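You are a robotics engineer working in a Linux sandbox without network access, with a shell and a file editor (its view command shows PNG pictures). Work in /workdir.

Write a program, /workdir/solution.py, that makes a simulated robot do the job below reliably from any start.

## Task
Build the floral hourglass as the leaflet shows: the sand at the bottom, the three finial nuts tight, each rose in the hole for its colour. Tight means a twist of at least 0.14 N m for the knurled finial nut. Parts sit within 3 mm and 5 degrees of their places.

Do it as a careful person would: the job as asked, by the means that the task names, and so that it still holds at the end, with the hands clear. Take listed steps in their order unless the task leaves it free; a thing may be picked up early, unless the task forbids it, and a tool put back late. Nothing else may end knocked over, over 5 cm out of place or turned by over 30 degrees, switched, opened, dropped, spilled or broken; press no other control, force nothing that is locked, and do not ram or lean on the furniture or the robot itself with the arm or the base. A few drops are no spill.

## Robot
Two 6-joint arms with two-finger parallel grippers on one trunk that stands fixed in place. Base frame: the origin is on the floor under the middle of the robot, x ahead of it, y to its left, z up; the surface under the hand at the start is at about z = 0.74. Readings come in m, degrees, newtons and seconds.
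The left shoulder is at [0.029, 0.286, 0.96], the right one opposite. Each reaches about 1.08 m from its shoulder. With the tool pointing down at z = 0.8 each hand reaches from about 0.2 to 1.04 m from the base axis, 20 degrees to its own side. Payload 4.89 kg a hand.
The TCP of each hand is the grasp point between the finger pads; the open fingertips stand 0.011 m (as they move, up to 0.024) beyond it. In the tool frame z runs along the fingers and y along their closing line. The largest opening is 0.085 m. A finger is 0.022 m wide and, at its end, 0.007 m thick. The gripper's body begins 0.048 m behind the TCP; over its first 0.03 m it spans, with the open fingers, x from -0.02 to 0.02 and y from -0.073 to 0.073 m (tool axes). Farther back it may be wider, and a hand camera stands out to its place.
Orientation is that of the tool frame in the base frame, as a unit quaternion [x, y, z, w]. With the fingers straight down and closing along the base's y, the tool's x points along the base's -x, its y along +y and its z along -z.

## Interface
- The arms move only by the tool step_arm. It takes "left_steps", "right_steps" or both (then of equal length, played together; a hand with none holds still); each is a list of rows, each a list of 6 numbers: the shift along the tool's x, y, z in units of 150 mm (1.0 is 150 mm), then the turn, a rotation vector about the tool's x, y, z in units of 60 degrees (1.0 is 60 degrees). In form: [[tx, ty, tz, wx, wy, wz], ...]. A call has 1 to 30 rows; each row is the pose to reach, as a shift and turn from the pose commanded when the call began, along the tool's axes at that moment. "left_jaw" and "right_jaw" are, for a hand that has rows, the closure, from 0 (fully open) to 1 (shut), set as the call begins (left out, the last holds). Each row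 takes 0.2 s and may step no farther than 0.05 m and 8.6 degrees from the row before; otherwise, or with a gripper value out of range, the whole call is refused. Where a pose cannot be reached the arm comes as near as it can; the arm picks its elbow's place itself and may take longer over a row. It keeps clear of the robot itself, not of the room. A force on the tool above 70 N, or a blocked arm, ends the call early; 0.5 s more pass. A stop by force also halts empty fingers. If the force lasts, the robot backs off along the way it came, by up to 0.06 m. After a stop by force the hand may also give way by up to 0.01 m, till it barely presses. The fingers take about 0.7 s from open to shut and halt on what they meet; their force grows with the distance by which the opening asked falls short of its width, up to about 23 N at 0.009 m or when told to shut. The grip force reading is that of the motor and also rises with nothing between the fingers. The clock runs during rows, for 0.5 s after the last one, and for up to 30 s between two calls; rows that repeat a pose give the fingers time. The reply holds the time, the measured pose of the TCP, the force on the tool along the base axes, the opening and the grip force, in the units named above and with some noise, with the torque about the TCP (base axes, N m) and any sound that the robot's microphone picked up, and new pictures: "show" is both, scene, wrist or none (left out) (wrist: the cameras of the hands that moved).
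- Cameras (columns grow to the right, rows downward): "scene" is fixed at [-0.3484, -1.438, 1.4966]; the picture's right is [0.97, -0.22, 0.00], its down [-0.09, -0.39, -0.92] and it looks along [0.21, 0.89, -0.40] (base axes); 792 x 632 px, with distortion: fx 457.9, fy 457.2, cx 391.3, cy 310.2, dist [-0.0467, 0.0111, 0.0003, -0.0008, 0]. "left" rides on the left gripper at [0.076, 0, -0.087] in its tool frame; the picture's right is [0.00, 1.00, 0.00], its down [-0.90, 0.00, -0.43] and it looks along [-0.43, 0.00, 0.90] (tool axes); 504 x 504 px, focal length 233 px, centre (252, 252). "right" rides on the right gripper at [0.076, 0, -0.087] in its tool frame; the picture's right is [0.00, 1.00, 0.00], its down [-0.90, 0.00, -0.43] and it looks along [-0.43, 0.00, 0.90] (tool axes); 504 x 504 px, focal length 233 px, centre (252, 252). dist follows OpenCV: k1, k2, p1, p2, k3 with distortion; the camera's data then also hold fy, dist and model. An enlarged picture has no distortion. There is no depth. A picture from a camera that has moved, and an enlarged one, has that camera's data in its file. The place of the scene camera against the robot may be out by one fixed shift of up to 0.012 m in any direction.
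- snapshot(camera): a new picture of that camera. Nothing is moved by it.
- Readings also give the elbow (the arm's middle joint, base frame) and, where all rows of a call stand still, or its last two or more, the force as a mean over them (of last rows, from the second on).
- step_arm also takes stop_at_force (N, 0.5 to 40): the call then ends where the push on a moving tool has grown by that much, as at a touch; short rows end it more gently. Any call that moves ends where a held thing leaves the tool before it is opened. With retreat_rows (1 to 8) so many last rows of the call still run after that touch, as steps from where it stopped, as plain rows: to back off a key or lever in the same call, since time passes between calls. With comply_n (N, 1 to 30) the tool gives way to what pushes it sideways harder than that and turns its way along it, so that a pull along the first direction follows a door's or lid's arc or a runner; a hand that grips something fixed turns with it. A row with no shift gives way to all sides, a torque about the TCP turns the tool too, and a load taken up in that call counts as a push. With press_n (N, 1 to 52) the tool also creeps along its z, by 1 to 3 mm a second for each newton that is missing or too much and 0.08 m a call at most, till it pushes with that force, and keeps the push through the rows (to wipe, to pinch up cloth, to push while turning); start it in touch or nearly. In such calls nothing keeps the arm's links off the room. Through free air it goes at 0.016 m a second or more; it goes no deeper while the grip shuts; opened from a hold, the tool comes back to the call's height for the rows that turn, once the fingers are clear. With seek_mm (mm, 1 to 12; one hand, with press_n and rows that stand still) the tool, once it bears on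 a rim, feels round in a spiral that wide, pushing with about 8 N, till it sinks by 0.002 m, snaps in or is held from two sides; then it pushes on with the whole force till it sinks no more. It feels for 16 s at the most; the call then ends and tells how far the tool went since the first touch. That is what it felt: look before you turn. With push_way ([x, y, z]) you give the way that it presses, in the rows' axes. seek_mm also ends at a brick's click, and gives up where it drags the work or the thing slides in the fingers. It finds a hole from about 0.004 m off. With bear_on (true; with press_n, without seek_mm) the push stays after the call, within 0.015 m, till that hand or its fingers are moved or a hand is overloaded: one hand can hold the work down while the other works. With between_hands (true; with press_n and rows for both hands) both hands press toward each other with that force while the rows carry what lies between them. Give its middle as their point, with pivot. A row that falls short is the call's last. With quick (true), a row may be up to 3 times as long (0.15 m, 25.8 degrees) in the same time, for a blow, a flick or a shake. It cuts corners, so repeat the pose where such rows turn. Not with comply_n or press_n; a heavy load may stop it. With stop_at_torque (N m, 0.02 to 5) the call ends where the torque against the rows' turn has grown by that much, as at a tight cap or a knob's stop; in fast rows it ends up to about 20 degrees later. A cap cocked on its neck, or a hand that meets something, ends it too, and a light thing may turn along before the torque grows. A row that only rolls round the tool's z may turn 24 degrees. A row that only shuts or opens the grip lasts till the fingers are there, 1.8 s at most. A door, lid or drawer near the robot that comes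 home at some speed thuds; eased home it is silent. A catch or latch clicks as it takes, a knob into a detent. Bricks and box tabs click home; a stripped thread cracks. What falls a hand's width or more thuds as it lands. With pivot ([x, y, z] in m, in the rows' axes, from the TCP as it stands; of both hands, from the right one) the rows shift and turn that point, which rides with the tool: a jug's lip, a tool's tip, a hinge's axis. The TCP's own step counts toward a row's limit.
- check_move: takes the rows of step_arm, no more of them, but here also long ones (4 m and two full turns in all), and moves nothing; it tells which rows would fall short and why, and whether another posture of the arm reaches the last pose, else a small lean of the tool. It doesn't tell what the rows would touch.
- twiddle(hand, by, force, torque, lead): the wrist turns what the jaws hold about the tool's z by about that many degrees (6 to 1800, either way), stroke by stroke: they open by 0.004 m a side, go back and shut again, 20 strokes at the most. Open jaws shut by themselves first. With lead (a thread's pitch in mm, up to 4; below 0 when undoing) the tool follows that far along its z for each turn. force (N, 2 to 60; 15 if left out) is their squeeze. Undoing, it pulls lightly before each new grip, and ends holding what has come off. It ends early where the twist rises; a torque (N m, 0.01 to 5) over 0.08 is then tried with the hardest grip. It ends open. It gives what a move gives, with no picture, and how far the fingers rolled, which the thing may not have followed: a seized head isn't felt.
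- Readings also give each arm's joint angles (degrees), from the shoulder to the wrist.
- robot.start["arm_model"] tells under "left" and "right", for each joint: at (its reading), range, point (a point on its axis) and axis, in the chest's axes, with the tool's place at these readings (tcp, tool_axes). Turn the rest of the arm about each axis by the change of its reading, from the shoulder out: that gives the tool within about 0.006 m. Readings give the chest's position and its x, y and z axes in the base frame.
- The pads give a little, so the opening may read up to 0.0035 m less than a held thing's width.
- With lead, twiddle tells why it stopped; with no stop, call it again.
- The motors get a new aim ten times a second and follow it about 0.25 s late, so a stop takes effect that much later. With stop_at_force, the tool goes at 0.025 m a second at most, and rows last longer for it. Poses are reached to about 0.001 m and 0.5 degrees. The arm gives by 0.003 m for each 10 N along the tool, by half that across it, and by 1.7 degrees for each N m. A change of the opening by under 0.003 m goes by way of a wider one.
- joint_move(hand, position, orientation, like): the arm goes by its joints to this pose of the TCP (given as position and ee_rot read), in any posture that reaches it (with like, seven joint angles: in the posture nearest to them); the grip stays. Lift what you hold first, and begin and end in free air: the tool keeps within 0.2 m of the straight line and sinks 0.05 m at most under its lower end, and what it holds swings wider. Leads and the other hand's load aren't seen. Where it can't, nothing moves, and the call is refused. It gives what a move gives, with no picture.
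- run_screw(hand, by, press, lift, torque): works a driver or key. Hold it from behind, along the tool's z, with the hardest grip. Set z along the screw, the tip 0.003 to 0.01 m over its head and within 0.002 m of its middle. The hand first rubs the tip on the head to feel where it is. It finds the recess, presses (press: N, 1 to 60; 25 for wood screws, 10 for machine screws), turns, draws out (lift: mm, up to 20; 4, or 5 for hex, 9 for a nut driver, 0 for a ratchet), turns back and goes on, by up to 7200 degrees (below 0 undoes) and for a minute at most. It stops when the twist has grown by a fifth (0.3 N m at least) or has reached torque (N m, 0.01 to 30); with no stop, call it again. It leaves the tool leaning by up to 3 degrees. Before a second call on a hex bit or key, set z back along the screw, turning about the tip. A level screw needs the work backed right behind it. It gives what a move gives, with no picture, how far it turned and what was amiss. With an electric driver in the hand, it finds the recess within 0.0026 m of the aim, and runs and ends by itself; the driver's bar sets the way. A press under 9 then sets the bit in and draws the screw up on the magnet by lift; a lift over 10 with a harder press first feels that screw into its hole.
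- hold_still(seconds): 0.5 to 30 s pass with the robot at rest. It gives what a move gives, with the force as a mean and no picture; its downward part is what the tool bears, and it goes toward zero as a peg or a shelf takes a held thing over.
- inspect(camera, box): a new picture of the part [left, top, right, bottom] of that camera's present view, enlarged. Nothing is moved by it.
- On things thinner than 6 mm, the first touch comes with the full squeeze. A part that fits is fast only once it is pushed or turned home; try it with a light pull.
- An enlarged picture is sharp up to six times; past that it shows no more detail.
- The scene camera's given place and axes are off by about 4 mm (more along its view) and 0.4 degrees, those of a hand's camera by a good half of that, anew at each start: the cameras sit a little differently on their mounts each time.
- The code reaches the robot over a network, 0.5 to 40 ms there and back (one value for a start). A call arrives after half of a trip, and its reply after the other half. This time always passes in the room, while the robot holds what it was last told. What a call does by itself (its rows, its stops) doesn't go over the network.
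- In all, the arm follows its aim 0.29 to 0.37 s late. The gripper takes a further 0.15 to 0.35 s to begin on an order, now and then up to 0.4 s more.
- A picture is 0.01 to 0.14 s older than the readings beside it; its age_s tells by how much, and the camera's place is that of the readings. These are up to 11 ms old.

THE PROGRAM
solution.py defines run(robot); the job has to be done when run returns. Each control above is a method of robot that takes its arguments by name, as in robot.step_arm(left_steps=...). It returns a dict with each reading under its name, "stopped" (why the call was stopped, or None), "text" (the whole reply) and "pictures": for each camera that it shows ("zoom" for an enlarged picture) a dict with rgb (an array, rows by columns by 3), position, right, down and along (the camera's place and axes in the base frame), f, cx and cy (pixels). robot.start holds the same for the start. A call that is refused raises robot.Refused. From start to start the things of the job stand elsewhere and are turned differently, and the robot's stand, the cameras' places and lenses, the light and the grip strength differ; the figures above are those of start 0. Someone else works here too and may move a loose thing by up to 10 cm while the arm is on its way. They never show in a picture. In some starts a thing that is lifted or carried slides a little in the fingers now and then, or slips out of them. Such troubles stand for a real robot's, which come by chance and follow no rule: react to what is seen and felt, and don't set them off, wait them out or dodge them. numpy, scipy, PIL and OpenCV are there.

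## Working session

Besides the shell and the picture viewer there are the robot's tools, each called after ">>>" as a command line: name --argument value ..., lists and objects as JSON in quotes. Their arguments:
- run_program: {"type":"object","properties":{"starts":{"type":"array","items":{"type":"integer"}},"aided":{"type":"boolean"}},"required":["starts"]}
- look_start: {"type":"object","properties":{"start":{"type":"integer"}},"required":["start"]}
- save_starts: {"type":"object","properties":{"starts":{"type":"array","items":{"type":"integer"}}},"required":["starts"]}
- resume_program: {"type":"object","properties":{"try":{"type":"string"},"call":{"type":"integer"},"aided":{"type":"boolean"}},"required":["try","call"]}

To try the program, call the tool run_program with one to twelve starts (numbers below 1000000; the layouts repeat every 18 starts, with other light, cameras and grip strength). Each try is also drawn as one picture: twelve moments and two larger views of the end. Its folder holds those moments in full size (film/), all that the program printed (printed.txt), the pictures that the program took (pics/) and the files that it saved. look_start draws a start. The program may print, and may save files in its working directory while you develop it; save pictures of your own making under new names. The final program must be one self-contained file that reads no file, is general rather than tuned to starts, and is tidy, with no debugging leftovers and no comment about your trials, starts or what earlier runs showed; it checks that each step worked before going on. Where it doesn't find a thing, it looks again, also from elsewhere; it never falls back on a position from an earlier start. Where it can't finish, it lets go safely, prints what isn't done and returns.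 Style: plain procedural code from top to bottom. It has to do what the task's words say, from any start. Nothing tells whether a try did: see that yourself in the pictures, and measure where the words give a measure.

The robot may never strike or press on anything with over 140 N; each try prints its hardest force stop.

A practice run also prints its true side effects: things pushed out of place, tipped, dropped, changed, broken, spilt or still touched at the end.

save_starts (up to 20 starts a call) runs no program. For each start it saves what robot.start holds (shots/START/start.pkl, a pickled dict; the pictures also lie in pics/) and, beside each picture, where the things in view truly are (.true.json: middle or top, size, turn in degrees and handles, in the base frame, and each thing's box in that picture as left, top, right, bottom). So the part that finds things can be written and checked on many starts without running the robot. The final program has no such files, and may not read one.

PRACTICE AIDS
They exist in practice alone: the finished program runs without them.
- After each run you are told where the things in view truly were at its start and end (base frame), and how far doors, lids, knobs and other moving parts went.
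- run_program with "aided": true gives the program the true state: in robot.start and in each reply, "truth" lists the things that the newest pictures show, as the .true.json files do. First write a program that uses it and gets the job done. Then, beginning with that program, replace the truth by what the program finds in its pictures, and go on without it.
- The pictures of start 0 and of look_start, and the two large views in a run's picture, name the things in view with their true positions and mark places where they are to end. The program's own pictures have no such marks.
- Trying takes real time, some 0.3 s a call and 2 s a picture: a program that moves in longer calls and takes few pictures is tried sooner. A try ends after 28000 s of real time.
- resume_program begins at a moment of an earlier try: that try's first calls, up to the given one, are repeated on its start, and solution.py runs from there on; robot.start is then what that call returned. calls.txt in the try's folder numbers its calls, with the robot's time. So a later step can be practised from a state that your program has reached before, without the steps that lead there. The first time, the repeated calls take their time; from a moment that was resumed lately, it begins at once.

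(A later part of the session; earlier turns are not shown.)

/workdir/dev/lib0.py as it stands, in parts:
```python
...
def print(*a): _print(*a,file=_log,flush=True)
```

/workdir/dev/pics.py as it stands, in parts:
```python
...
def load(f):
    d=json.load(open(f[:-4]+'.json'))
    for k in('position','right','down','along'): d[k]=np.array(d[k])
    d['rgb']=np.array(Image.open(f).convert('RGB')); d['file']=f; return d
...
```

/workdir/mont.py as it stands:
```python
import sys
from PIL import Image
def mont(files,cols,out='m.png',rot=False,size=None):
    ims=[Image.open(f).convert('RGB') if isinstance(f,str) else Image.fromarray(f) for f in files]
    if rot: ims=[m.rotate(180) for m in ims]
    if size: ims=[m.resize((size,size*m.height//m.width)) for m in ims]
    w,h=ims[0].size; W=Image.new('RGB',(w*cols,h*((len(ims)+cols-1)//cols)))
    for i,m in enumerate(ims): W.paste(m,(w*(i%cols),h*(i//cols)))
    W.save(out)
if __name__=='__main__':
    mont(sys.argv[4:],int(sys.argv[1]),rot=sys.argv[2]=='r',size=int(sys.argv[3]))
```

```bash
cd /workdir; cat > /tmp/a.py <<'E'
import pickle,sys,glob,json,cv2
sys.path.insert(0,'.')
import numpy as np
from mont import mont
out=[]
for s,i in ((19,0),(19,1),(20,3)):
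    d=pickle.load(open(f'runs/007_start{s}/data.pkl','rb'))
    im=d['survey'][i][1]['rgb']
    l=np.log(im.astype(np.float32)+8)
    a=l[...,0]-l[...,1]; b=l[...,1]-l[...,2]
    print(np.median(a),np.median(b))
    f=lambda x:np.repeat(np.clip(128+(x-np.median(x))*400,0,255).astype(np.uint8)[...,None],3,2)
    out+=[im,f(a),f(b)]
mont(out,3)
E
python3 /tmp/a.py
```

```text
0.09975004 0.10919905
0.08701134 0.06947231
0.0839653 0.11279535
```

View /workdir/m.png

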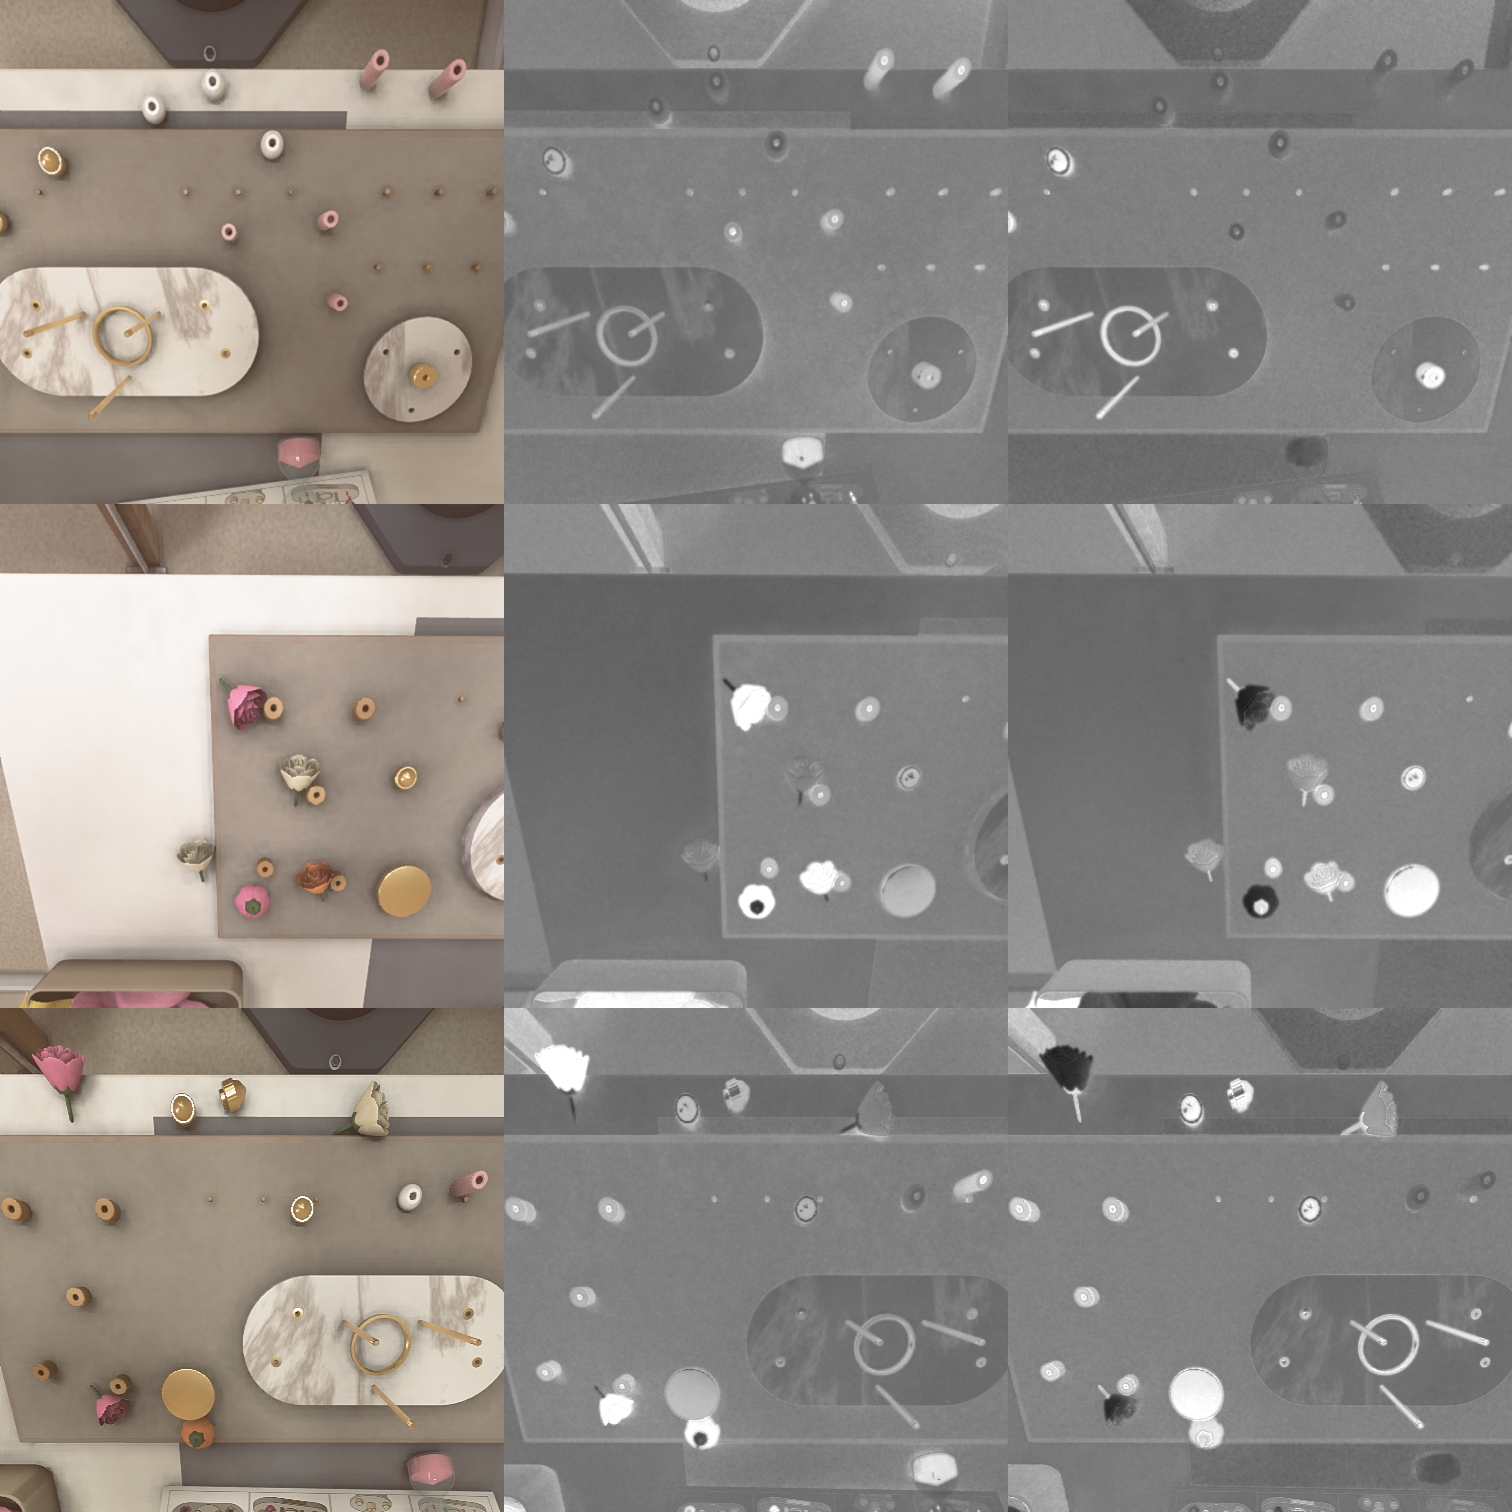

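```bash
cd /workdir; cat > /tmp/a.py <<'E'
import pickle,sys,glob,json,cv2
sys.path.insert(0,'.')
import numpy as np
from mont import mont
out=[]
for s,i in ((19,0),(19,1),(20,3)):
    d=pickle.load(open(f'runs/007_start{s}/data.pkl','rb'))
    im=d['survey'][i][1]['rgb']
    l=np.log(cv2.GaussianBlur(im.astype(np.float32),(0,0),0.7)+8)
    a=l[...,0]-l[...,1]; b=l[...,1]-l[...,2]
    f=lambda x:np.repeat(np.clip(128+(x-np.median(x))*800,0,255).astype(np.uint8)[...,None],3,2)
    out+=[f(a-b)]
    m=a-b; w=a+b; L=l.mean(2)
    m-=np.median(m); w-=np.median(w); L-=np.median(L)
    pts={(19,0):dict(table=(60,90),mat=(100,470),board=(300,260),base=(180,360),plate=(440,350),sand=(295,447),sleeve=(440,85),sleeve2=(370,80),bead=(265,148),bead2=(206,88),pin=(238,192),floor=(60,30),rod=(100,405),edge=(200,431)),
    (19,1):dict(table=(100,200),pink=(238,205),pink2=(252,205),cream=(298,278),cream2=(298,265),orange=(315,375),cup=(404,385),nut=(403,276),hold=(360,205),green=(252,397),stem=(226,180),basket=(140,465)),
    (20,3):dict(table=(120,90),pink=(58,65),cream=(370,105),orange=(188,428),cup=(188,385),nut=(183,102),hold=(112,207),stem=(69,100),sand=(430,465),sleeve=(462,182),bead=(404,192))}[s,i]
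    print({k:tuple(round(float(x[v,u]),2) for x in(L,m,w)) for k,(u,v) in pts.items()})
mont(out,3)
E
python3 /tmp/a.py
```

```text
{'table': (0.49, -0.01, -0.1), 'mat': (-0.12, 0.04, -0.07), 'board': (-0.05, -0.01, 0.01), 'base': (0.49, -0.01, -0.1), 'plate': (0.26, -0.01, -0.03), 'sand': (0.09, 0.33, 0.14), 'sleeve': (-0.05, 0.21, 0.11), 'sleeve2': (-0.06, 0.18, 0.12), 'bead': (0.43, 0.03, -0.11), 'bead2': (0.46, 0.03, -0.11), 'pin': (0.16, -0.03, 0.22), 'floor': (0.13, -0.02, 0.03), 'rod': (0.15, -0.14, 0.33), 'edge': (-0.04, 0.0, 0.07)}
{'table': (0.42, -0.0, -0.12), 'pink': (-0.48, 0.66, 0.22), 'pink2': (-0.59, 0.57, 0.27), 'cream': (0.24, -0.06, 0.07), 'cream2': (-0.06, -0.07, 0.08), 'orange': (-0.39, 0.11, 0.54), 'cup': (-0.1, -0.16, 0.44), 'nut': (0.15, -0.08, 0.24), 'hold': (-0.01, -0.03, 0.29), 'green': (-0.53, -0.29, 0.14), 'stem': (-0.39, -0.3, 0.05), 'basket': (-0.26, -0.05, 0.13)}
{'table': (0.48, 0.0, -0.11), 'pink': (0.1, 0.62, 0.2), 'cream': (0.28, -0.08, 0.08), 'orange': (-0.2, 0.03, 0.43), 'cup': (-0.04, -0.15, 0.43), 'nut': (-0.04, -0.15, 0.44), 'hold': (-0.11, -0.06, 0.36), 'stem': (-0.41, -0.36, 0.06), 'sand': (0.16, 0.32, 0.13), 'sleeve': (-0.19, 0.21, 0.15), 'bead': (0.4, 0.02, -0.08)}
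```

View /workdir/m.png

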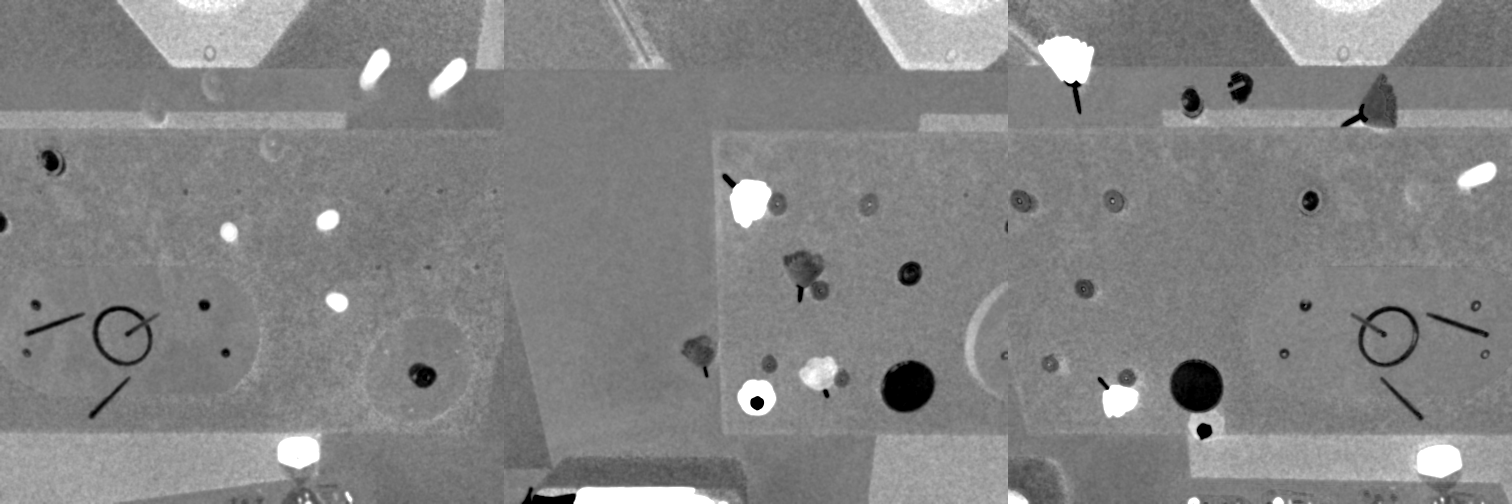

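```bash
cd /workdir; cat > /tmp/a.py <<'E'
import pickle,sys,glob,json,cv2
sys.path.insert(0,'.')
import numpy as np
for s in (18,19,20,21,22,27):
    d=pickle.load(open(f'runs/007_start{s}/data.pkl','rb'))
    for hand in('left','right'):
        o=[]
        for h,p in d['wide']+d['survey']+d['cal']:
            if h!=hand: continue
            l=np.log(cv2.GaussianBlur(p['rgb'].astype(np.float32),(0,0),1.5)+8)
            t=np.linspace(0,6.28,200); P=np.c_[d['xb']+0.09*np.cos(t),-0.05+0.165*np.sin(t),0*t+0.749]-p['position']
            z=P@p['along']; u=(p['cx']+p['f']*P@p['right']/z).astype(int); v=(p['cy']+p['f']*P@p['down']/z).astype(int)
            k=(u>=0)&(u<504)&(v>=0)&(v<504); x=l[v[k],u[k]]
            o.append('%.2f %+.3f %.3f'%(np.median(x.mean(1)),np.median(x@[1,-2,1]),np.median(x@[1,0,-1])))
        print(s,hand[0],' | '.join(o[::1][0:1]+o[2:4]+o[6:]))
E
python3 /tmp/a.py; python3 mont.py 4 r 480 runs/003_start12/pics/*{004,011,012,013,014,015,016,017}*.png 2>&1 | tail -1; ls runs/003_start12/pics | head -50 | tr '\n' ' '
```

```text
18 l 4.97 -0.013 0.220 | 4.94 -0.014 0.219 | 4.86 -0.012 0.230 | 4.89 -0.014 0.221 | 4.96 -0.014 0.211 | 4.90 -0.014 0.218
18 r 4.97 -0.004 0.243 | 5.04 -0.005 0.238 | 4.94 -0.005 0.242 | 4.90 -0.001 0.247 | 5.00 -0.008 0.237 | 4.90 -0.003 0.248
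19 l 4.81 -0.009 0.215 | 4.91 -0.011 0.213 | 4.80 -0.011 0.226 | 4.76 -0.012 0.217 | 4.88 -0.009 0.207 | 4.73 -0.011 0.216
19 r 4.89 +0.010 0.175 | 5.04 +0.009 0.167 | 4.95 +0.007 0.171 | 5.01 +0.008 0.175 | 5.13 +0.003 0.165 | 4.89 +0.008 0.182
20 l 5.00 -0.036 0.247 | 5.00 -0.035 0.246 | 5.01 -0.033 0.255 | 4.90 -0.037 0.247 | 5.06 -0.035 0.241 | 4.96 -0.038 0.250
20 r 4.82 -0.031 0.199 | 4.93 -0.034 0.193 | 4.89 -0.032 0.197 | 4.87 -0.030 0.199 | 4.99 -0.033 0.190 | 4.93 -0.029 0.200
21 l 4.98 -0.007 0.112 | 4.94 -0.009 0.110 | 4.89 -0.010 0.126 | 4.97 -0.009 0.109 | 5.09 -0.006 0.094 | 5.00 -0.006 0.107
21 r 4.78 -0.002 0.163 | 4.97 -0.002 0.159 | 4.82 -0.001 0.162 | 4.75 +0.000 0.167 | 5.04 -0.003 0.154 | 4.80 -0.000 0.175
22 l 4.91 -0.024 0.184 | 4.87 -0.025 0.183 | 4.82 -0.031 0.194 | 4.77 -0.022 0.184 | 5.02 -0.020 0.168 | 4.95 -0.022 0.180
22 r 4.79 -0.010 0.180 | 4.92 -0.011 0.169 | 4.96 -0.011 0.175 | 4.83 -0.008 0.184 | 5.10 -0.011 0.155 | 4.86 -0.010 0.188
27 l 4.97 -0.021 0.255 | 4.95 -0.020 0.254 | 4.89 -0.020 0.259 | 4.94 -0.019 0.250 | 4.93 -0.018 0.252 | 5.01 -0.019 0.252
27 r 4.98 -0.003 0.233 | 5.12 -0.005 0.229 | 4.97 -0.004 0.231 | 4.91 +0.001 0.238 | 5.01 -0.005 0.233 | 4.75 +0.003 0.255
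FileNotFoundError: [Errno 2] No such file or directory: 'runs/003_start12/pics/*004*.png'
000_left.json 000_left.png 000_right.json 000_right.png 000_scene.json 000_scene.png 005_zoom.json 005_zoom.png 006_zoom.json 006_zoom.png 011_zoom.json 011_zoom.png 015_zoom.json 015_zoom.png 020_zoom.json 020_zoom.png 025_zoom.json 025_zoom.png 026_zoom.json 026_zoom.png 031_zoom.json 031_zoom.png 036_zoom.json 036_zoom.png 041_zoom.json 041_zoom.png 046_zoom.json 046_zoom.png 051_zoom.json 051_zoom.png 056_zoom.json 056_zoom.png 061_zoom.json 061_zoom.png 062_zoom.json 062_zoom.png 067_zoom.json 067_zoom.png 
```

```bash
mkdir -p /workdir/src; cd /workdir/src; cat > 10_geometry.py <<'E'
# ---------------------------------------------------------------- geometry

def vec(*values):
    return np.array(values, float)


def unit(v):
    return v / np.maximum(np.linalg.norm(v, axis=-1, keepdims=True), 1e-9)


def length(v):
    return np.linalg.norm(v, axis=-1)


def heading(degrees):
    """Level unit vector(s) at that angle from the base frame's x."""
    a = np.radians(degrees)
    return np.stack([np.cos(a), np.sin(a), 0 * a], -1)


def bearing(v):
    return np.degrees(np.arctan2(v[1], v[0]))


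def turn(axis, degrees):
    return cv2.Rodrigues(unit(axis) * np.radians(degrees))[0]


def turn_by(rotation_vector):
    return cv2.Rodrigues(np.asarray(rotation_vector, float))[0]


def angle(a, b):
    return np.degrees(np.arccos(np.clip(unit(a) @ unit(b), -1, 1)))


def swing(a, b):
    """The shortest rotation that takes direction a to direction b."""
    normal = np.cross(a, b)
    return turn(normal if length(normal) > 1e-8 else across(a)[0], angle(a, b))


def across(axis):
    """Two unit vectors square to the axis and to each other."""
    first = EX if abs(axis[0]) < 0.8 else EY
    first = unit(first - axis * (first @ axis))
    return first, np.cross(axis, first)


def wrap(degrees):
    return (degrees + 180) % 360 - 180


def rings(profile, centre, axis, count=48):
    """Points on the circles (place along the axis, radius) of a turned shape."""
    first, second = across(axis)
    a = np.arange(count) * 2 * np.pi / count
    spokes = np.outer(np.cos(a), first) + np.outer(np.sin(a), second)
    place, radius = np.asarray(profile, float).T[:, :, None, None]
    return (centre + place * axis + radius * spokes).reshape(-1, 3)


def grid(xs, ys, z):
    x, y = np.meshgrid(xs, ys, indexing="ij")
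    return np.stack([x, y, np.full(x.shape, z)], -1).astype(float)


def stadium(count):
    """Points and outward normals of the marble base's outline, in its own frame."""
    straight, arc = 2 * BASE_STRAIGHT, np.pi * BASE_RADIUS
    run = (np.arange(count // 2) + 0.5) * (straight + arc) / (count // 2)
    normals = heading(np.degrees(np.maximum(run - straight, 0) / BASE_RADIUS))
    points = BASE_RADIUS * normals + np.outer(np.minimum(run, straight) - BASE_STRAIGHT, EY)
    return np.vstack([points, -points]), np.vstack([normals, -normals])


def on_base(points):
    """From the marble base's frame (origin in the middle of its top) to the robot's."""
    return world["base"] + np.asarray(points, float) @ world["base_axes"].T


def from_base(points):
    return (points - world["base"]) @ world["base_axes"]
E
cat > 20_pictures.py <<'E'
# ---------------------------------------------------------------- pictures

def make_view(picture, hand, reply):
    """A picture as lightness, magenta and warmth, with its camera and where both grippers were."""
    rgb = cv2.GaussianBlur(np.asarray(picture["rgb"], np.float32), (0, 0), 0.7)
    u, _, v = np.linalg.svd([picture["right"], picture["down"], picture["along"]])
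    view = {"image": np.log(rgb + 8) @ OPPONENT, "hand": hand, "fields": {},
            "given": (1000 * np.asarray(picture["position"], float), u @ v, picture["f"]),
            "middle": vec(picture["cx"], picture["cy"]) - 0.5,
            "grippers": [(*tool_pose(reply, h), 1000 * reply[h + "_finger_gap"]) for h in HANDS]}
    view["rgb"] = picture["rgb"]  #D
    return aim(view)


def tool_pose(reply, hand):
    return 1000 * np.array(reply[hand + "_position"]), Rotation.from_quat(reply[hand + "_ee_rot"]).as_matrix()


def aim(view):
    """Apply the camera's measured mounting error (shift, turn, focal scale) to a view."""
    eye, axes, focal = view["given"]
    error = world["mount"][view["hand"]]
    view["eye"] = eye + error[:3] @ axes
    view["axes"] = turn_by(error[3:6]).T @ axes
    view["focal"] = focal * (1 + error[6])
    return view


def project(view, points):
    local = (points - view["eye"]) @ view["axes"].T
    return view["middle"] + view["focal"] * local[..., :2] / np.maximum(local[..., 2:], 1)


def pixels_per_mm(view, point):
    return view["focal"] / np.maximum((point - view["eye"]) @ view["axes"][2], 1)


def rays(view, uv):
    local = (uv - view["middle"]) / view["focal"]
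    return local @ view["axes"][:2] + view["axes"][2]


def in_frame(view, uv, margin=3):
    rows, columns = view["image"].shape[:2]
    return (uv > margin).all(-1) & (uv < vec(columns, rows) - 1 - margin).all(-1)


def sample(image, uv):
    """Picture values at a two-dimensional array of pixel places."""
    return cv2.remap(image, np.ascontiguousarray(uv, np.float32), None, cv2.INTER_LINEAR,
                     borderMode=cv2.BORDER_REPLICATE)


def hidden(view, points):
    """Which points have a part of a gripper between them and the camera."""
    blocked = np.zeros(len(points), bool)
    for hand, (position, axes, gap) in zip(HANDS, view["grippers"]):
        low, high = gripper_boxes(gap)
        if hand == view["hand"]:
            low, high = low[:FINGER_BOXES], high[:FINGER_BOXES]
        eye = (view["eye"] - position) @ axes
        way = ((points - position) @ axes - eye)[:, None]
        way = np.where(np.abs(way) < 1e-6, 1e-6, way)
        a, b = (low - eye) / way, (high - eye) / way
        enter, leave = np.minimum(a, b).max(-1), np.maximum(a, b).min(-1)
        blocked |= ((enter < leave) & (enter < 1) & (leave > 0)).any(-1)
    return blocked


def ramp(x, zero, one):
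    return np.clip((x - zero) / (one - zero), 0, 1)


def field(view, colour):
    """A picture that is about one higher on that colour than beside it."""
    if colour not in view["fields"]:
        light, magenta, warmth = np.moveaxis(view["image"] - world["cast"][view["hand"]], -1, 0)
        view["fields"][colour] = np.ascontiguousarray(COLOURS[colour](light, magenta, warmth), np.float32)
    return view["fields"][colour]


def find_edges(view, points, normals, colour, reach):
    """Along each normal, the offset in pixels to the edge of that colour, and how clear it is (0 to 1)."""
    uv = project(view, points)
    steps = np.arange(-reach - 4, reach + 5)
    line = uv[:, None] + steps[:, None] * normals[:, None]
    side = normals[:, None, ::-1] * vec(1, -1)
    values = sum(sample(view["image"], line + k * side) for k in (-1, 0, 1)) / 3
    values = np.dstack([np.exp((values[..., 0] - 5) * 0.8) / 0.8, values[..., 1:] * 1.5])
    slope = length(values[:, 4:-2] - values[:, 2:-4])
    level = sample(field(view, colour), line)
    drop = np.clip(level[:, 1:-5] - level[:, 5:-1], 0, 0.6) / 0.6
    is_peak = (slope[:, 1:-1] >= slope[:, :-2]) & (slope[:, 1:-1] > slope[:, 2:])
    clear = (slope / (slope + 0.04) * drop)[:, 1:-1] * is_peak
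    best = np.argmax(clear * np.exp(-0.5 * (steps[4:-4] / reach) ** 2), 1)
    rows = np.arange(len(uv))
    before, peak, after = (slope[rows, best + k] for k in range(3))
    offset = best - reach + np.clip(0.5 * (after - before) / np.maximum(2 * peak - before - after, 1e-6), -1, 1)
    return offset, clear[rows, best] * in_frame(view, uv + offset[:, None] * normals)


def pull_directions(view, points, normals):
    """How each point's picture moves along its normal (pixels) when the point moves (mm)."""
    local = (points - view["eye"]) @ view["axes"].T
    depth = local[:, 2:]
    inward = -(normals * local[:, :2]).sum(1, keepdims=True) / depth
    return view["focal"] / depth * np.hstack([normals, inward]) @ view["axes"]


def outline(view, corners, count):
    """Evenly spaced points on the silhouette of a convex body, with their outward normals in the picture."""
    uv = project(view, corners)
    order = cv2.convexHull(uv.astype(np.float32), returnPoints=False)[:, 0]
    order = np.append(order, order[0])
    sides = np.diff(uv[order], axis=0)
    run = np.append(0, np.cumsum(length(sides) + 1e-9))
    at = (np.arange(count) + 0.5) * run[-1] / count
    k = np.searchsorted(run, at) - 1
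    share = ((at - run[k]) / (run[k + 1] - run[k]))[:, None]
    points = corners[order[k]] * (1 - share) + corners[order[k + 1]] * share
    return points, unit(sides[k, ::-1] * vec(1, -1))
E
cat > 30_base.py <<'E'
# ---------------------------------------------------------------- the marble base and the cameras' errors

def flatten(view, image, plane):
    """The picture laid onto a grid of points, and where it holds."""
    uv = project(view, plane)
    return sample(image, uv), in_frame(view, uv) & (uv[..., 1] < view["middle"][1] + FREE_VIEW * view["focal"])


def spot_base(views):
    """Find the bright oblong outline of the base anywhere on the table."""
    cell = 3.0
    plane = grid(np.arange(200, 1050, cell), np.arange(-600, 600, cell), TABLE_Z + BOARD_THICK + BASE_THICK)
    slopes, count = np.zeros((2, *plane.shape[:2]), np.float32), 0
    for view in views:
        light, valid = flatten(view, field(view, "light"), plane)
        slope = np.array(np.gradient(cv2.GaussianBlur(light, (0, 0), 1.2)))
        slopes += valid * slope / (np.hypot(*slope) + 0.02)
        count = count + valid
    slopes /= np.maximum(count, 1)
    points, normals = stadium(200)
    best = 0.45
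    for yaw in range(-90, 90, 3):
        axes = turn(UP, yaw)
        i, j = np.round(points @ axes.T / cell).astype(int).T[:2] + 50
        score = 0
        for k in range(2):
            kernel = np.zeros((101, 101), np.float32)
            np.add.at(kernel, (i, j), -(normals @ axes.T)[:, k] / len(points))
            score = score + cv2.filter2D(slopes[k], -1, kernel, borderType=cv2.BORDER_CONSTANT)
        if score.max() > best:
            best = score.max()
            world["base"], world["base_axes"] = plane.reshape(-1, 3)[score.argmax()], axes
    log("base", best, world.get("base"))  #D
    return best > 0.45


def measure_cast(views):
    """Each camera's colour cast, from the board round the base."""
    points, normals = stadium(100)
    around = on_base(points + vec(22, 30, 38)[:, None, None] * normals - BASE_THICK * UP)
    for hand in HANDS:
        found = [flatten(view, view["image"], around) for view in views if view["hand"] == hand]
        values = np.vstack([value[valid] for value, valid in found])
        if len(values):
            world["cast"][hand] = np.median(values, 0)


def base_edges(view, fine):
    """The base's edges as a view should show them: (points, normals, colour) for each."""
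    edges = [(*outline(view, on_base(stadium(160)[0]), 120), "light")]
    if fine:
        for eyelet in EYELETS:
            edges.append((*outline(view, on_base(rings([(0, EYELET_HOLE)], eyelet, UP)), 16), "dark"))
        for rod in RODS:
            points, normals = outline(view, on_base(rings([(0, ROD_RADIUS), (ROD_TOP, ROD_RADIUS)], rod, UP)), 60)
            height = from_base(points)[:, 2]
            keep = (height > 10) & (height < ROD_TOP - 10)
            edges.append((points[keep], normals[keep], "warm"))
    return [edge for edge in edges if len(edge[0])]


def calibrate(views):
    """Fit the base's place and both cameras' mounting errors to the base's edges; the share that agrees."""
    spread = np.r_[[50, 50, 2, 1], ([3] * 3 + [0.006] * 3 + [0.003]) * 2]
    start = world["base"].copy()
    for reach in (20, 14, 8, 6, 4, 3, 2, 2, 2):
        state = np.r_[world["base"] - start, 0, world["mount"]["left"], world["mount"]["right"]]
        normal_matrix, pull, agree = np.diag(spread ** -2.0), -state / spread ** 2, []
        for view in views:
            for points, normals, colour in base_edges(view, reach < 8):
                offset, clear = find_edges(view, points, normals, colour, reach)
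                way = pull_directions(view, points, normals)
                first = 4 + 7 * HANDS.index(view["hand"])
                rows = np.zeros((len(points), 18))
                rows[:, :3] = way
                rows[:, 3] = np.cross(points - world["base"], way)[:, 2]
                rows[:, first:first + 3] = -way @ view["axes"].T
                rows[:, first + 3:first + 6] = -np.cross(points - view["eye"], way) @ view["axes"].T
                rows[:, first + 6] = ((project(view, points) - view["middle"]) * normals).sum(1)
                weight = clear / (1 + (offset / (0.25 * reach)) ** 2) ** 2 / (0.25 * reach) ** 2
                normal_matrix += rows.T @ (rows * weight[:, None])
                pull += rows.T @ (offset * weight)
                seen = in_frame(view, project(view, points), 6)
                if colour != "light":
                    agree.extend(((clear > 0.2) & (np.abs(offset) < 1.2))[seen])
        step = np.linalg.solve(normal_matrix, pull)
        world["base"] = world["base"] + step[:3]
        world["base_axes"] = turn_by(step[3] * UP) @ world["base_axes"]
        for k, hand in enumerate(HANDS):
            world["mount"][hand] = world["mount"][hand] + step[4 + 7 * k:11 + 7 * k]
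        for view in views:
            aim(view)
    log("calibrated", np.mean(agree), world["base"], bearing(world["base_axes"][:, 0]), [world["mount"][h] * [1, 1, 1, 57, 57, 57, 100] for h in HANDS])  #D
    return np.mean(agree)
E
cat > 00_head.py <<'E'
"""Build the floral hourglass. Lengths are in mm, angles in degrees, forces in N."""
import cv2
import numpy as np
from scipy import ndimage
from scipy.spatial.transform import Rotation

EX, EY, UP = np.eye(3)
HANDS = ("left", "right")
TABLE_Z = 740.0
BOARD_THICK, BASE_THICK = 9.0, 24.0
BASE_STRAIGHT, BASE_RADIUS = 67.0, 65.0
ROD_RADIUS, ROD_TOP = 2.5, 120.0
RODS = 43.5 * np.array([[1, 0, 0], [-0.5, 0.75 ** 0.5, 0], [-0.5, -0.75 ** 0.5, 0]])
EYELETS = np.array([[18.3, 103.2, 0.3], [-28.5, 83.5, 0.3], [-28.5, -83.5, 0.3], [18.3, -103.2, 0.3]])
EYELET_HOLE = 2.5
FREE_VIEW = 0.1
FINGER_BOXES = 1
OPPONENT = np.float32([[1 / 3, 1, 1], [1 / 3, -2, 0], [1 / 3, 1, -1]])
COLOURS = {
    "light": lambda l, m, w: l / 0.2,
    "dark": lambda l, m, w: -l / 0.3,
    "warm": lambda l, m, w: (w - m) / 0.2,
}
world = {"mount": {hand: np.zeros(7) for hand in HANDS}, "cast": {hand: np.array([5, 0, 0.2]) for hand in HANDS}}
E
cat > ../dev/load.py <<'E'
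import glob,sys,pickle,time
sys.path.insert(0,'/workdir')
from mont import mont
import numpy as np
np.set_printoptions(precision=2,suppress=True,linewidth=200)
for _f in sorted(glob.glob('/workdir/src/*.py')):
    exec(compile(open(_f).read(),_f,'exec'))
def log(*a): print(*[round(float(x),2) if isinstance(x,(float,np.floating)) else x for x in a])
def reset():
    world['mount']={h:np.zeros(7) for h in HANDS}; world['cast']={h:vec(5,0,.2) for h in HANDS}
def old_view(h,p):
    M=np.array([p['right'],p['down'],p['along']]); c=np.array([[0,1,0],[-0.9028,0,-0.43],[-0.43,0,0.9028]])
    R=M.T@c; pos=np.array(p['position'])-R@[0.076,0,-0.087]
    o='left' if h=='right' else 'right'
    r={h+'_position':pos,h+'_ee_rot':Rotation.from_matrix(R).as_quat(),h+'_finger_gap':0.085,o+'_position':[0,0,3],o+'_ee_rot':[0,1,0,0],o+'_finger_gap':0.085}
    return make_view(p,h,r)
E
cd ..; cat > /tmp/a.py <<'E'
exec(open('/workdir/dev/load.py').read())
res={}
for s in (18,19,20,21,22,27):
    d=pickle.load(open(f'runs/007_start{s}/data.pkl','rb')); reset()
    t=time.time()
    W=[old_view(*x) for x in d['wide'][::2]]
    spot_base(W); C=[old_view(*x) for x in d['cal']]; measure_cast(C); calibrate(C); print(time.time()-t)
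    # residual by feature: shift x,y,z + radius
    for k in range(8):
        A=[];b=[]
        for v in C:
            e=base_edges(v,True)
            if len(e)<8: continue
            p,n,c=e[k]; o,w=find_edges(v,p,n,c,4); g=pull_directions(v,p,n)
            J=np.c_[g,pixels_per_mm(v,p)]
            if k==0: J=np.c_[J,g[:,1]*np.sign(from_base(p)[:,1])]
            if k>4: J=J[:,[0,1,3]]
            A.append(J[w>0.3]); b.append(o[w>0.3])
        A=np.vstack(A);b=np.concatenate(b);w=np.ones(len(b))
        for i in range(8):
            x=np.linalg.lstsq(A*w[:,None],b*w,rcond=None)[0]; r=b-A@x; w=1/(1+(r/0.6)**2)
        res.setdefault(k,[]).append(np.r_[x,np.median(abs(r))])
for k in res: print(k,np.mean(res[k],0),np.std(res[k],0))
E
python3 /tmp/a.py
```

```text
base 0.92 [677. -51. 773.]
calibrated 0.31 [679.07 -53.29 775.5 ] 0.23 [array([ 3.33,  3.62,  0.1 ,  0.2 , -0.12,  0.17, -0.07]), array([-2.97, -0.87, -1.24, -0.25,  0.03,  0.24,  0.05])]
0.6136367321014404
base 0.91 [680. -54. 773.]
calibrated 0.02 [677.94 -56.61 771.71] -0.12 [array([ 1.78,  2.19, -1.03,  0.26,  0.19,  0.05,  0.08]), array([ 2.21, -1.84, -0.65,  0.18, -0.13, -0.2 ,  0.09])]
0.5558853149414062
base 0.89 [677. -54. 773.]
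calibrated 0.03 [677.7  -57.48 771.9 ] -0.52 [array([ 1.09,  2.23,  1.29,  0.33,  0.05,  0.35, -0.15]), array([ 2.47,  0.43,  1.27,  0.07, -0.59, -0.02, -0.03])]
0.5547478199005127
base 0.91 [476. -51. 773.]
calibrated 0.41 [477.76 -51.16 771.87] 0.09 [array([-0.46,  2.55,  1.55,  0.22,  0.13,  0.18,  0.17]), array([-0.68, -3.98,  6.15,  0.03, -0.03, -0.17, -0.08])]
0.5495438575744629
base 0.88 [677. -54. 773.]
calibrated 0.13 [677.97 -54.77 773.64] -0.18 [array([ 0.28,  2.92, -2.55,  0.05,  0.25,  0.04, -0.31]), array([-0.88, -0.67, -0.84,  0.35,  0.25,  0.1 , -0.17])]
0.5396521091461182
base 0.6 [773. -54. 773.]
calibrated 0.42 [776.65 -50.42 771.91] -0.01 [array([-1.02,  1.04,  3.35,  0.14,  0.24, -0.01,  0.18]), array([-0.03, -1.07,  6.19,  0.13,  0.08,  0.14,  0.3 ])]
0.5339548587799072
0 [ 0.14  1.95 -0.19 -0.15  3.01  0.45] [0.21 0.78 0.35 0.17 0.51 0.25]
1 [ 0.78 -2.49 -0.19  3.91  0.55] [0.94 4.76 1.   5.12 0.49]
2 [-0.55  0.93  0.97 -0.18  0.69] [0.3  0.61 0.94 0.44 0.4 ]
3 [-0.53  0.01  0.27 -0.65  0.99] [0.43 0.63 0.97 1.01 0.71]
4 [-0.16  0.62  0.28 -0.13  0.81] [0.32 1.74 1.44 0.09 0.48]
5 [-0.    0.1   0.01  0.4 ] [0.81 0.61 0.53 0.36]
6 [0.62 0.39 0.05 0.21] [0.57 0.32 0.52 0.16]
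7 [ 0.55  1.5  -0.25  0.37] [0.63 1.09 0.05 0.18]
```

```bash
cd /workdir; sed -i 's/= 67.0, 65.0/= 74.0, 65.0/' src/00_head.py; python3 /tmp/a.py | grep -v '^0\.[0-9]*$' | cut -c1-170
```

```text
base 0.97 [677. -51. 773.]
calibrated 0.57 [677.9  -50.   771.76] 0.26 [array([-0.61,  0.19,  2.28,  0.03,  0.02,  0.29,  0.12]), array([-0.09, -2.52,  0.95, -0.18, -0.01,  0.2 , -0.17])]
base 0.96 [680. -51. 773.]
calibrated 0.54 [677.95 -49.79 771.58] -0.14 [array([ 2.06,  2.66, -1.18,  0.33,  0.13,  0.1 ,  0.15]), array([ 1.53, -2.57, -1.02,  0.07, -0.04, -0.12,  0.12])]
base 0.96 [677. -54. 773.]
calibrated 0.65 [677.74 -50.39 771.5 ] -0.3 [array([1.91, 0.48, 0.51, 0.09, 0.05, 0.01, 0.02]), array([ 0.6 ,  1.57,  2.09,  0.38, -0.28,  0.03,  0.29])]
base 0.96 [476. -48. 773.]
calibrated 0.64 [478.01 -50.2  771.27] -0.04 [array([ 0.83,  2.74, -2.33, -0.09, -0.02,  0.22,  0.35]), array([-0.99, -2.64,  3.46,  0.19, -0.11,  0.03,  0.12])]
base 0.93 [677. -51. 773.]
calibrated 0.57 [677.26 -50.19 771.1 ] 0.25 [array([-1.1 ,  1.41, -1.19,  0.15,  0.34, -0.42,  0.25]), array([ 1.69, -5.03, -1.22, -0.19,  0.37, -0.36, -0.17])]
base 0.67 [773. -51. 773.]
calibrated 0.63 [777.12 -50.35 770.85] -0.32 [array([-1.97,  0.37, -1.11, -0.08,  0.11,  0.17,  0.33]), array([ 0.91, -0.31,  4.66,  0.19,  0.04,  0.3 ,  0.28])]
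0 [ 0.01 -0.    0.06 -0.09  0.32  0.41] [0.02 0.28 0.06 0.06 0.29 0.12]
1 [-0.33  1.23  0.41  0.04  0.85] [0.09 0.13 0.18 0.15 0.35]
2 [-1.41  1.11  0.59 -0.18  0.78] [0.13 0.06 0.14 0.09 0.21]
3 [-1.2  -0.8   0.52 -0.19  0.71] [0.56 0.21 0.48 0.21 0.35]
4 [-0.24 -0.84  1.09  0.06  0.65] [0.18 0.64 0.59 0.39 0.16]
5 [ 0.18  0.15 -0.22  0.31] [0.13 0.12 0.03 0.17]
6 [-0.18  0.32 -0.27  0.33] [0.35 0.32 0.03 0.17]
7 [-0.3  -0.27 -0.25  0.29] [0.06 0.22 0.07 0.13]
```

```bash
cd /workdir; cat > /tmp/b.py <<'E'
exec(open('/workdir/dev/load.py').read())
from scipy.optimize import least_squares
D=[]
for s in (18,19,20,21,22,27):
    d=pickle.load(open(f'runs/007_start{s}/data.pkl','rb')); reset()
    spot_base([old_view(*x) for x in d['wide'][::2]]); C=[old_view(*x) for x in d['cal']]; measure_cast(C); calibrate(C)
    D.append(dict(C=C,xb=d['xb']*1000,m=np.r_[world['mount']['left'],world['mount']['right']]))
def setg(g):
    global BASE_STRAIGHT,BASE_RADIUS,EYELETS,EYELET_HOLE,RODS,ROD_RADIUS
    BASE_STRAIGHT,BASE_RADIUS=g[1:3]; EYELETS=np.array([[g[3],g[4],g[7]],[g[5],g[6],g[7]],[g[5],-g[6],g[7]],[g[3],-g[4],g[7]]]); EYELET_HOLE=g[8]
    RODS=g[9]*heading(vec(0,120,240)); ROD_RADIUS=g[10]
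g=vec(772,74,65,18,104,-29.8,84.5,0.6,2.5,43.5,2.3,0)
for FS in (1e-5,0.003):
 for it,reach in enumerate((6,5,4,3,3,3)):
    N=12+14*6; H=np.zeros((N,N)); b=np.zeros(N); rr={}
    for di,d in enumerate(D):
        setg(g); world['base']=vec(d['xb']+g[11],-50,g[0]); world['base_axes']=np.eye(3); world['mount']={'left':d['m'][:7],'right':d['m'][7:]}
        sp=np.array(([3]*3+[0.006]*3+[FS])*2); i=12+14*di+np.arange(14); H[i,i]+=sp**-2; b[i]-=d['m']/sp**2
        for v in d['C']:
            aim(v); e=base_edges(v,True)
            if len(e)<8: continue
            for k,(p,n,c) in enumerate(e):
                o,w=find_edges(v,p,n,c,reach); G=pull_directions(v,p,n); q=from_base(p); J=np.zeros((len(p),N)); s=pixels_per_mm(v,p)
                J[:,0]=G[:,2]; J[:,11]=G[:,0]; sg=np.sign(q[:,1])
                if k==0: J[:,1]=G[:,1]*sg*(abs(q[:,1])>g[1]); J[:,2]=length(G[:,:2])
                elif k<5: j=3 if k in(1,4) else 5; J[:,j]=G[:,0]; J[:,j+1]=G[:,1]*sg; J[:,7]=G[:,2]; J[:,8]=length(G[:,:2])
                else: J[:,9]=G@heading(120*(k-5)); J[:,10]=s
                f=12+14*di+7*HANDS.index(v['hand'])
                J[:,f:f+3]=-G@v['axes'].T; J[:,f+3:f+6]=-np.cross(p-v['eye'],G)@v['axes'].T; J[:,f+6]=((project(v,p)-v['middle'])*n).sum(1)
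                W=w/(1+(o/(0.25*reach))**2)**2/(0.25*reach)**2
                H+=J.T@(J*W[:,None]); b+=J.T@(o*W); rr.setdefault(k,[]).extend(abs(o[w>0.3]))
    st=np.linalg.solve(H,b); g+=st[:12]
    for di,d in enumerate(D): d['m']=d['m']+st[12+14*di:26+14*di]
 print(g,[round(np.median(x),2) for x in rr.values()])
 for d in D: print(d['m']*([1,1,1,57,57,57,100]*2))
d=D[1]; setg(g); world['base']=vec(d['xb']+g[11],-50,g[0]); out=[]
for v in d['C'][:2]:
    im=cv2.resize(v['rgb'],None,fx=2,fy=2,interpolation=cv2.INTER_CUBIC)
    for p,n,c in base_edges(v,True):
        o,w=find_edges(v,p,n,c,3); uv=(project(v,p)+.5)*2-.5
        for a,nn,oo,ww in zip(uv,n,o,w):
            if ww>0.2: cv2.line(im,tuple(np.int32(a.round())),tuple(np.int32((a+nn*oo*20).round())),(255,0,0)); cv2.circle(im,tuple(np.int32(a.round())),1,(0,0,255))
    out.append(im)
mont(out,2)
E
python3 /tmp/b.py | tail -14
```

```text
[771.87  74.69  64.66  17.92 104.71 -29.92  84.78   0.61   2.46  43.86   2.26  -0.03] [np.float64(0.34), np.float64(0.54), np.float64(0.41), np.float64(0.36), np.float64(0.4), np.float64(0.33), np.float64(0.27), np.float64(0.26)]
[ 0.7  -1.11  2.47 -0.21 -0.27  0.31  0.    0.08 -2.74 -0.02 -0.19 -0.14  0.37  0.  ]
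[ 2.14  1.64 -1.08  0.11  0.17 -0.03 -0.    0.32 -2.55 -0.92  0.09  0.15 -0.22 -0.  ]
[ 1.79  0.77  0.51  0.14  0.21 -0.17  0.   -0.98  1.53  1.99  0.27  0.    0.02 -0.  ]
[ 1.3   2.66 -1.77 -0.19 -0.08  0.18  0.   -1.5  -3.66  2.82  0.01  0.01 -0.06 -0.  ]
[-0.2   2.51 -2.39  0.13  0.28 -0.62  0.    3.15 -4.06 -2.85 -0.08  0.03 -0.26  0.  ]
[-2.   -0.65 -0.   -0.27  0.23 -0.1   0.    0.49 -0.25  4.31  0.13  0.24 -0.04  0.  ]
[771.84  74.71  64.65  17.92 104.72 -29.92  84.8    0.62   2.46  43.88   2.26  -0.04] [np.float64(0.3), np.float64(0.48), np.float64(0.4), np.float64(0.32), np.float64(0.34), np.float64(0.31), np.float64(0.25), np.float64(0.25)]
[ 0.98 -1.78  2.19 -0.3  -0.35  0.38  0.21  0.09 -2.7  -0.21 -0.18 -0.14  0.37  0.09]
[ 2.03  2.28 -0.7   0.21  0.19 -0.06 -0.11  0.35 -2.75 -0.41  0.06  0.15 -0.22 -0.2 ]
[ 1.79  0.93 -0.07  0.18  0.21 -0.17  0.23 -1.12  1.14  1.98  0.21  0.04  0.01  0.  ]
[ 1.32  2.66 -1.85 -0.19 -0.08  0.18  0.03 -1.48 -3.83  3.49 -0.02  0.   -0.06 -0.27]
[-0.06  2.6  -3.18  0.11  0.25 -0.53  0.17  4.36 -4.45 -2.79 -0.17 -0.23 -0.25 -0.26]
[-1.98 -0.57 -0.42 -0.26  0.23 -0.1   0.14  0.96 -0.29  3.48  0.15  0.14 -0.07  0.48]
```

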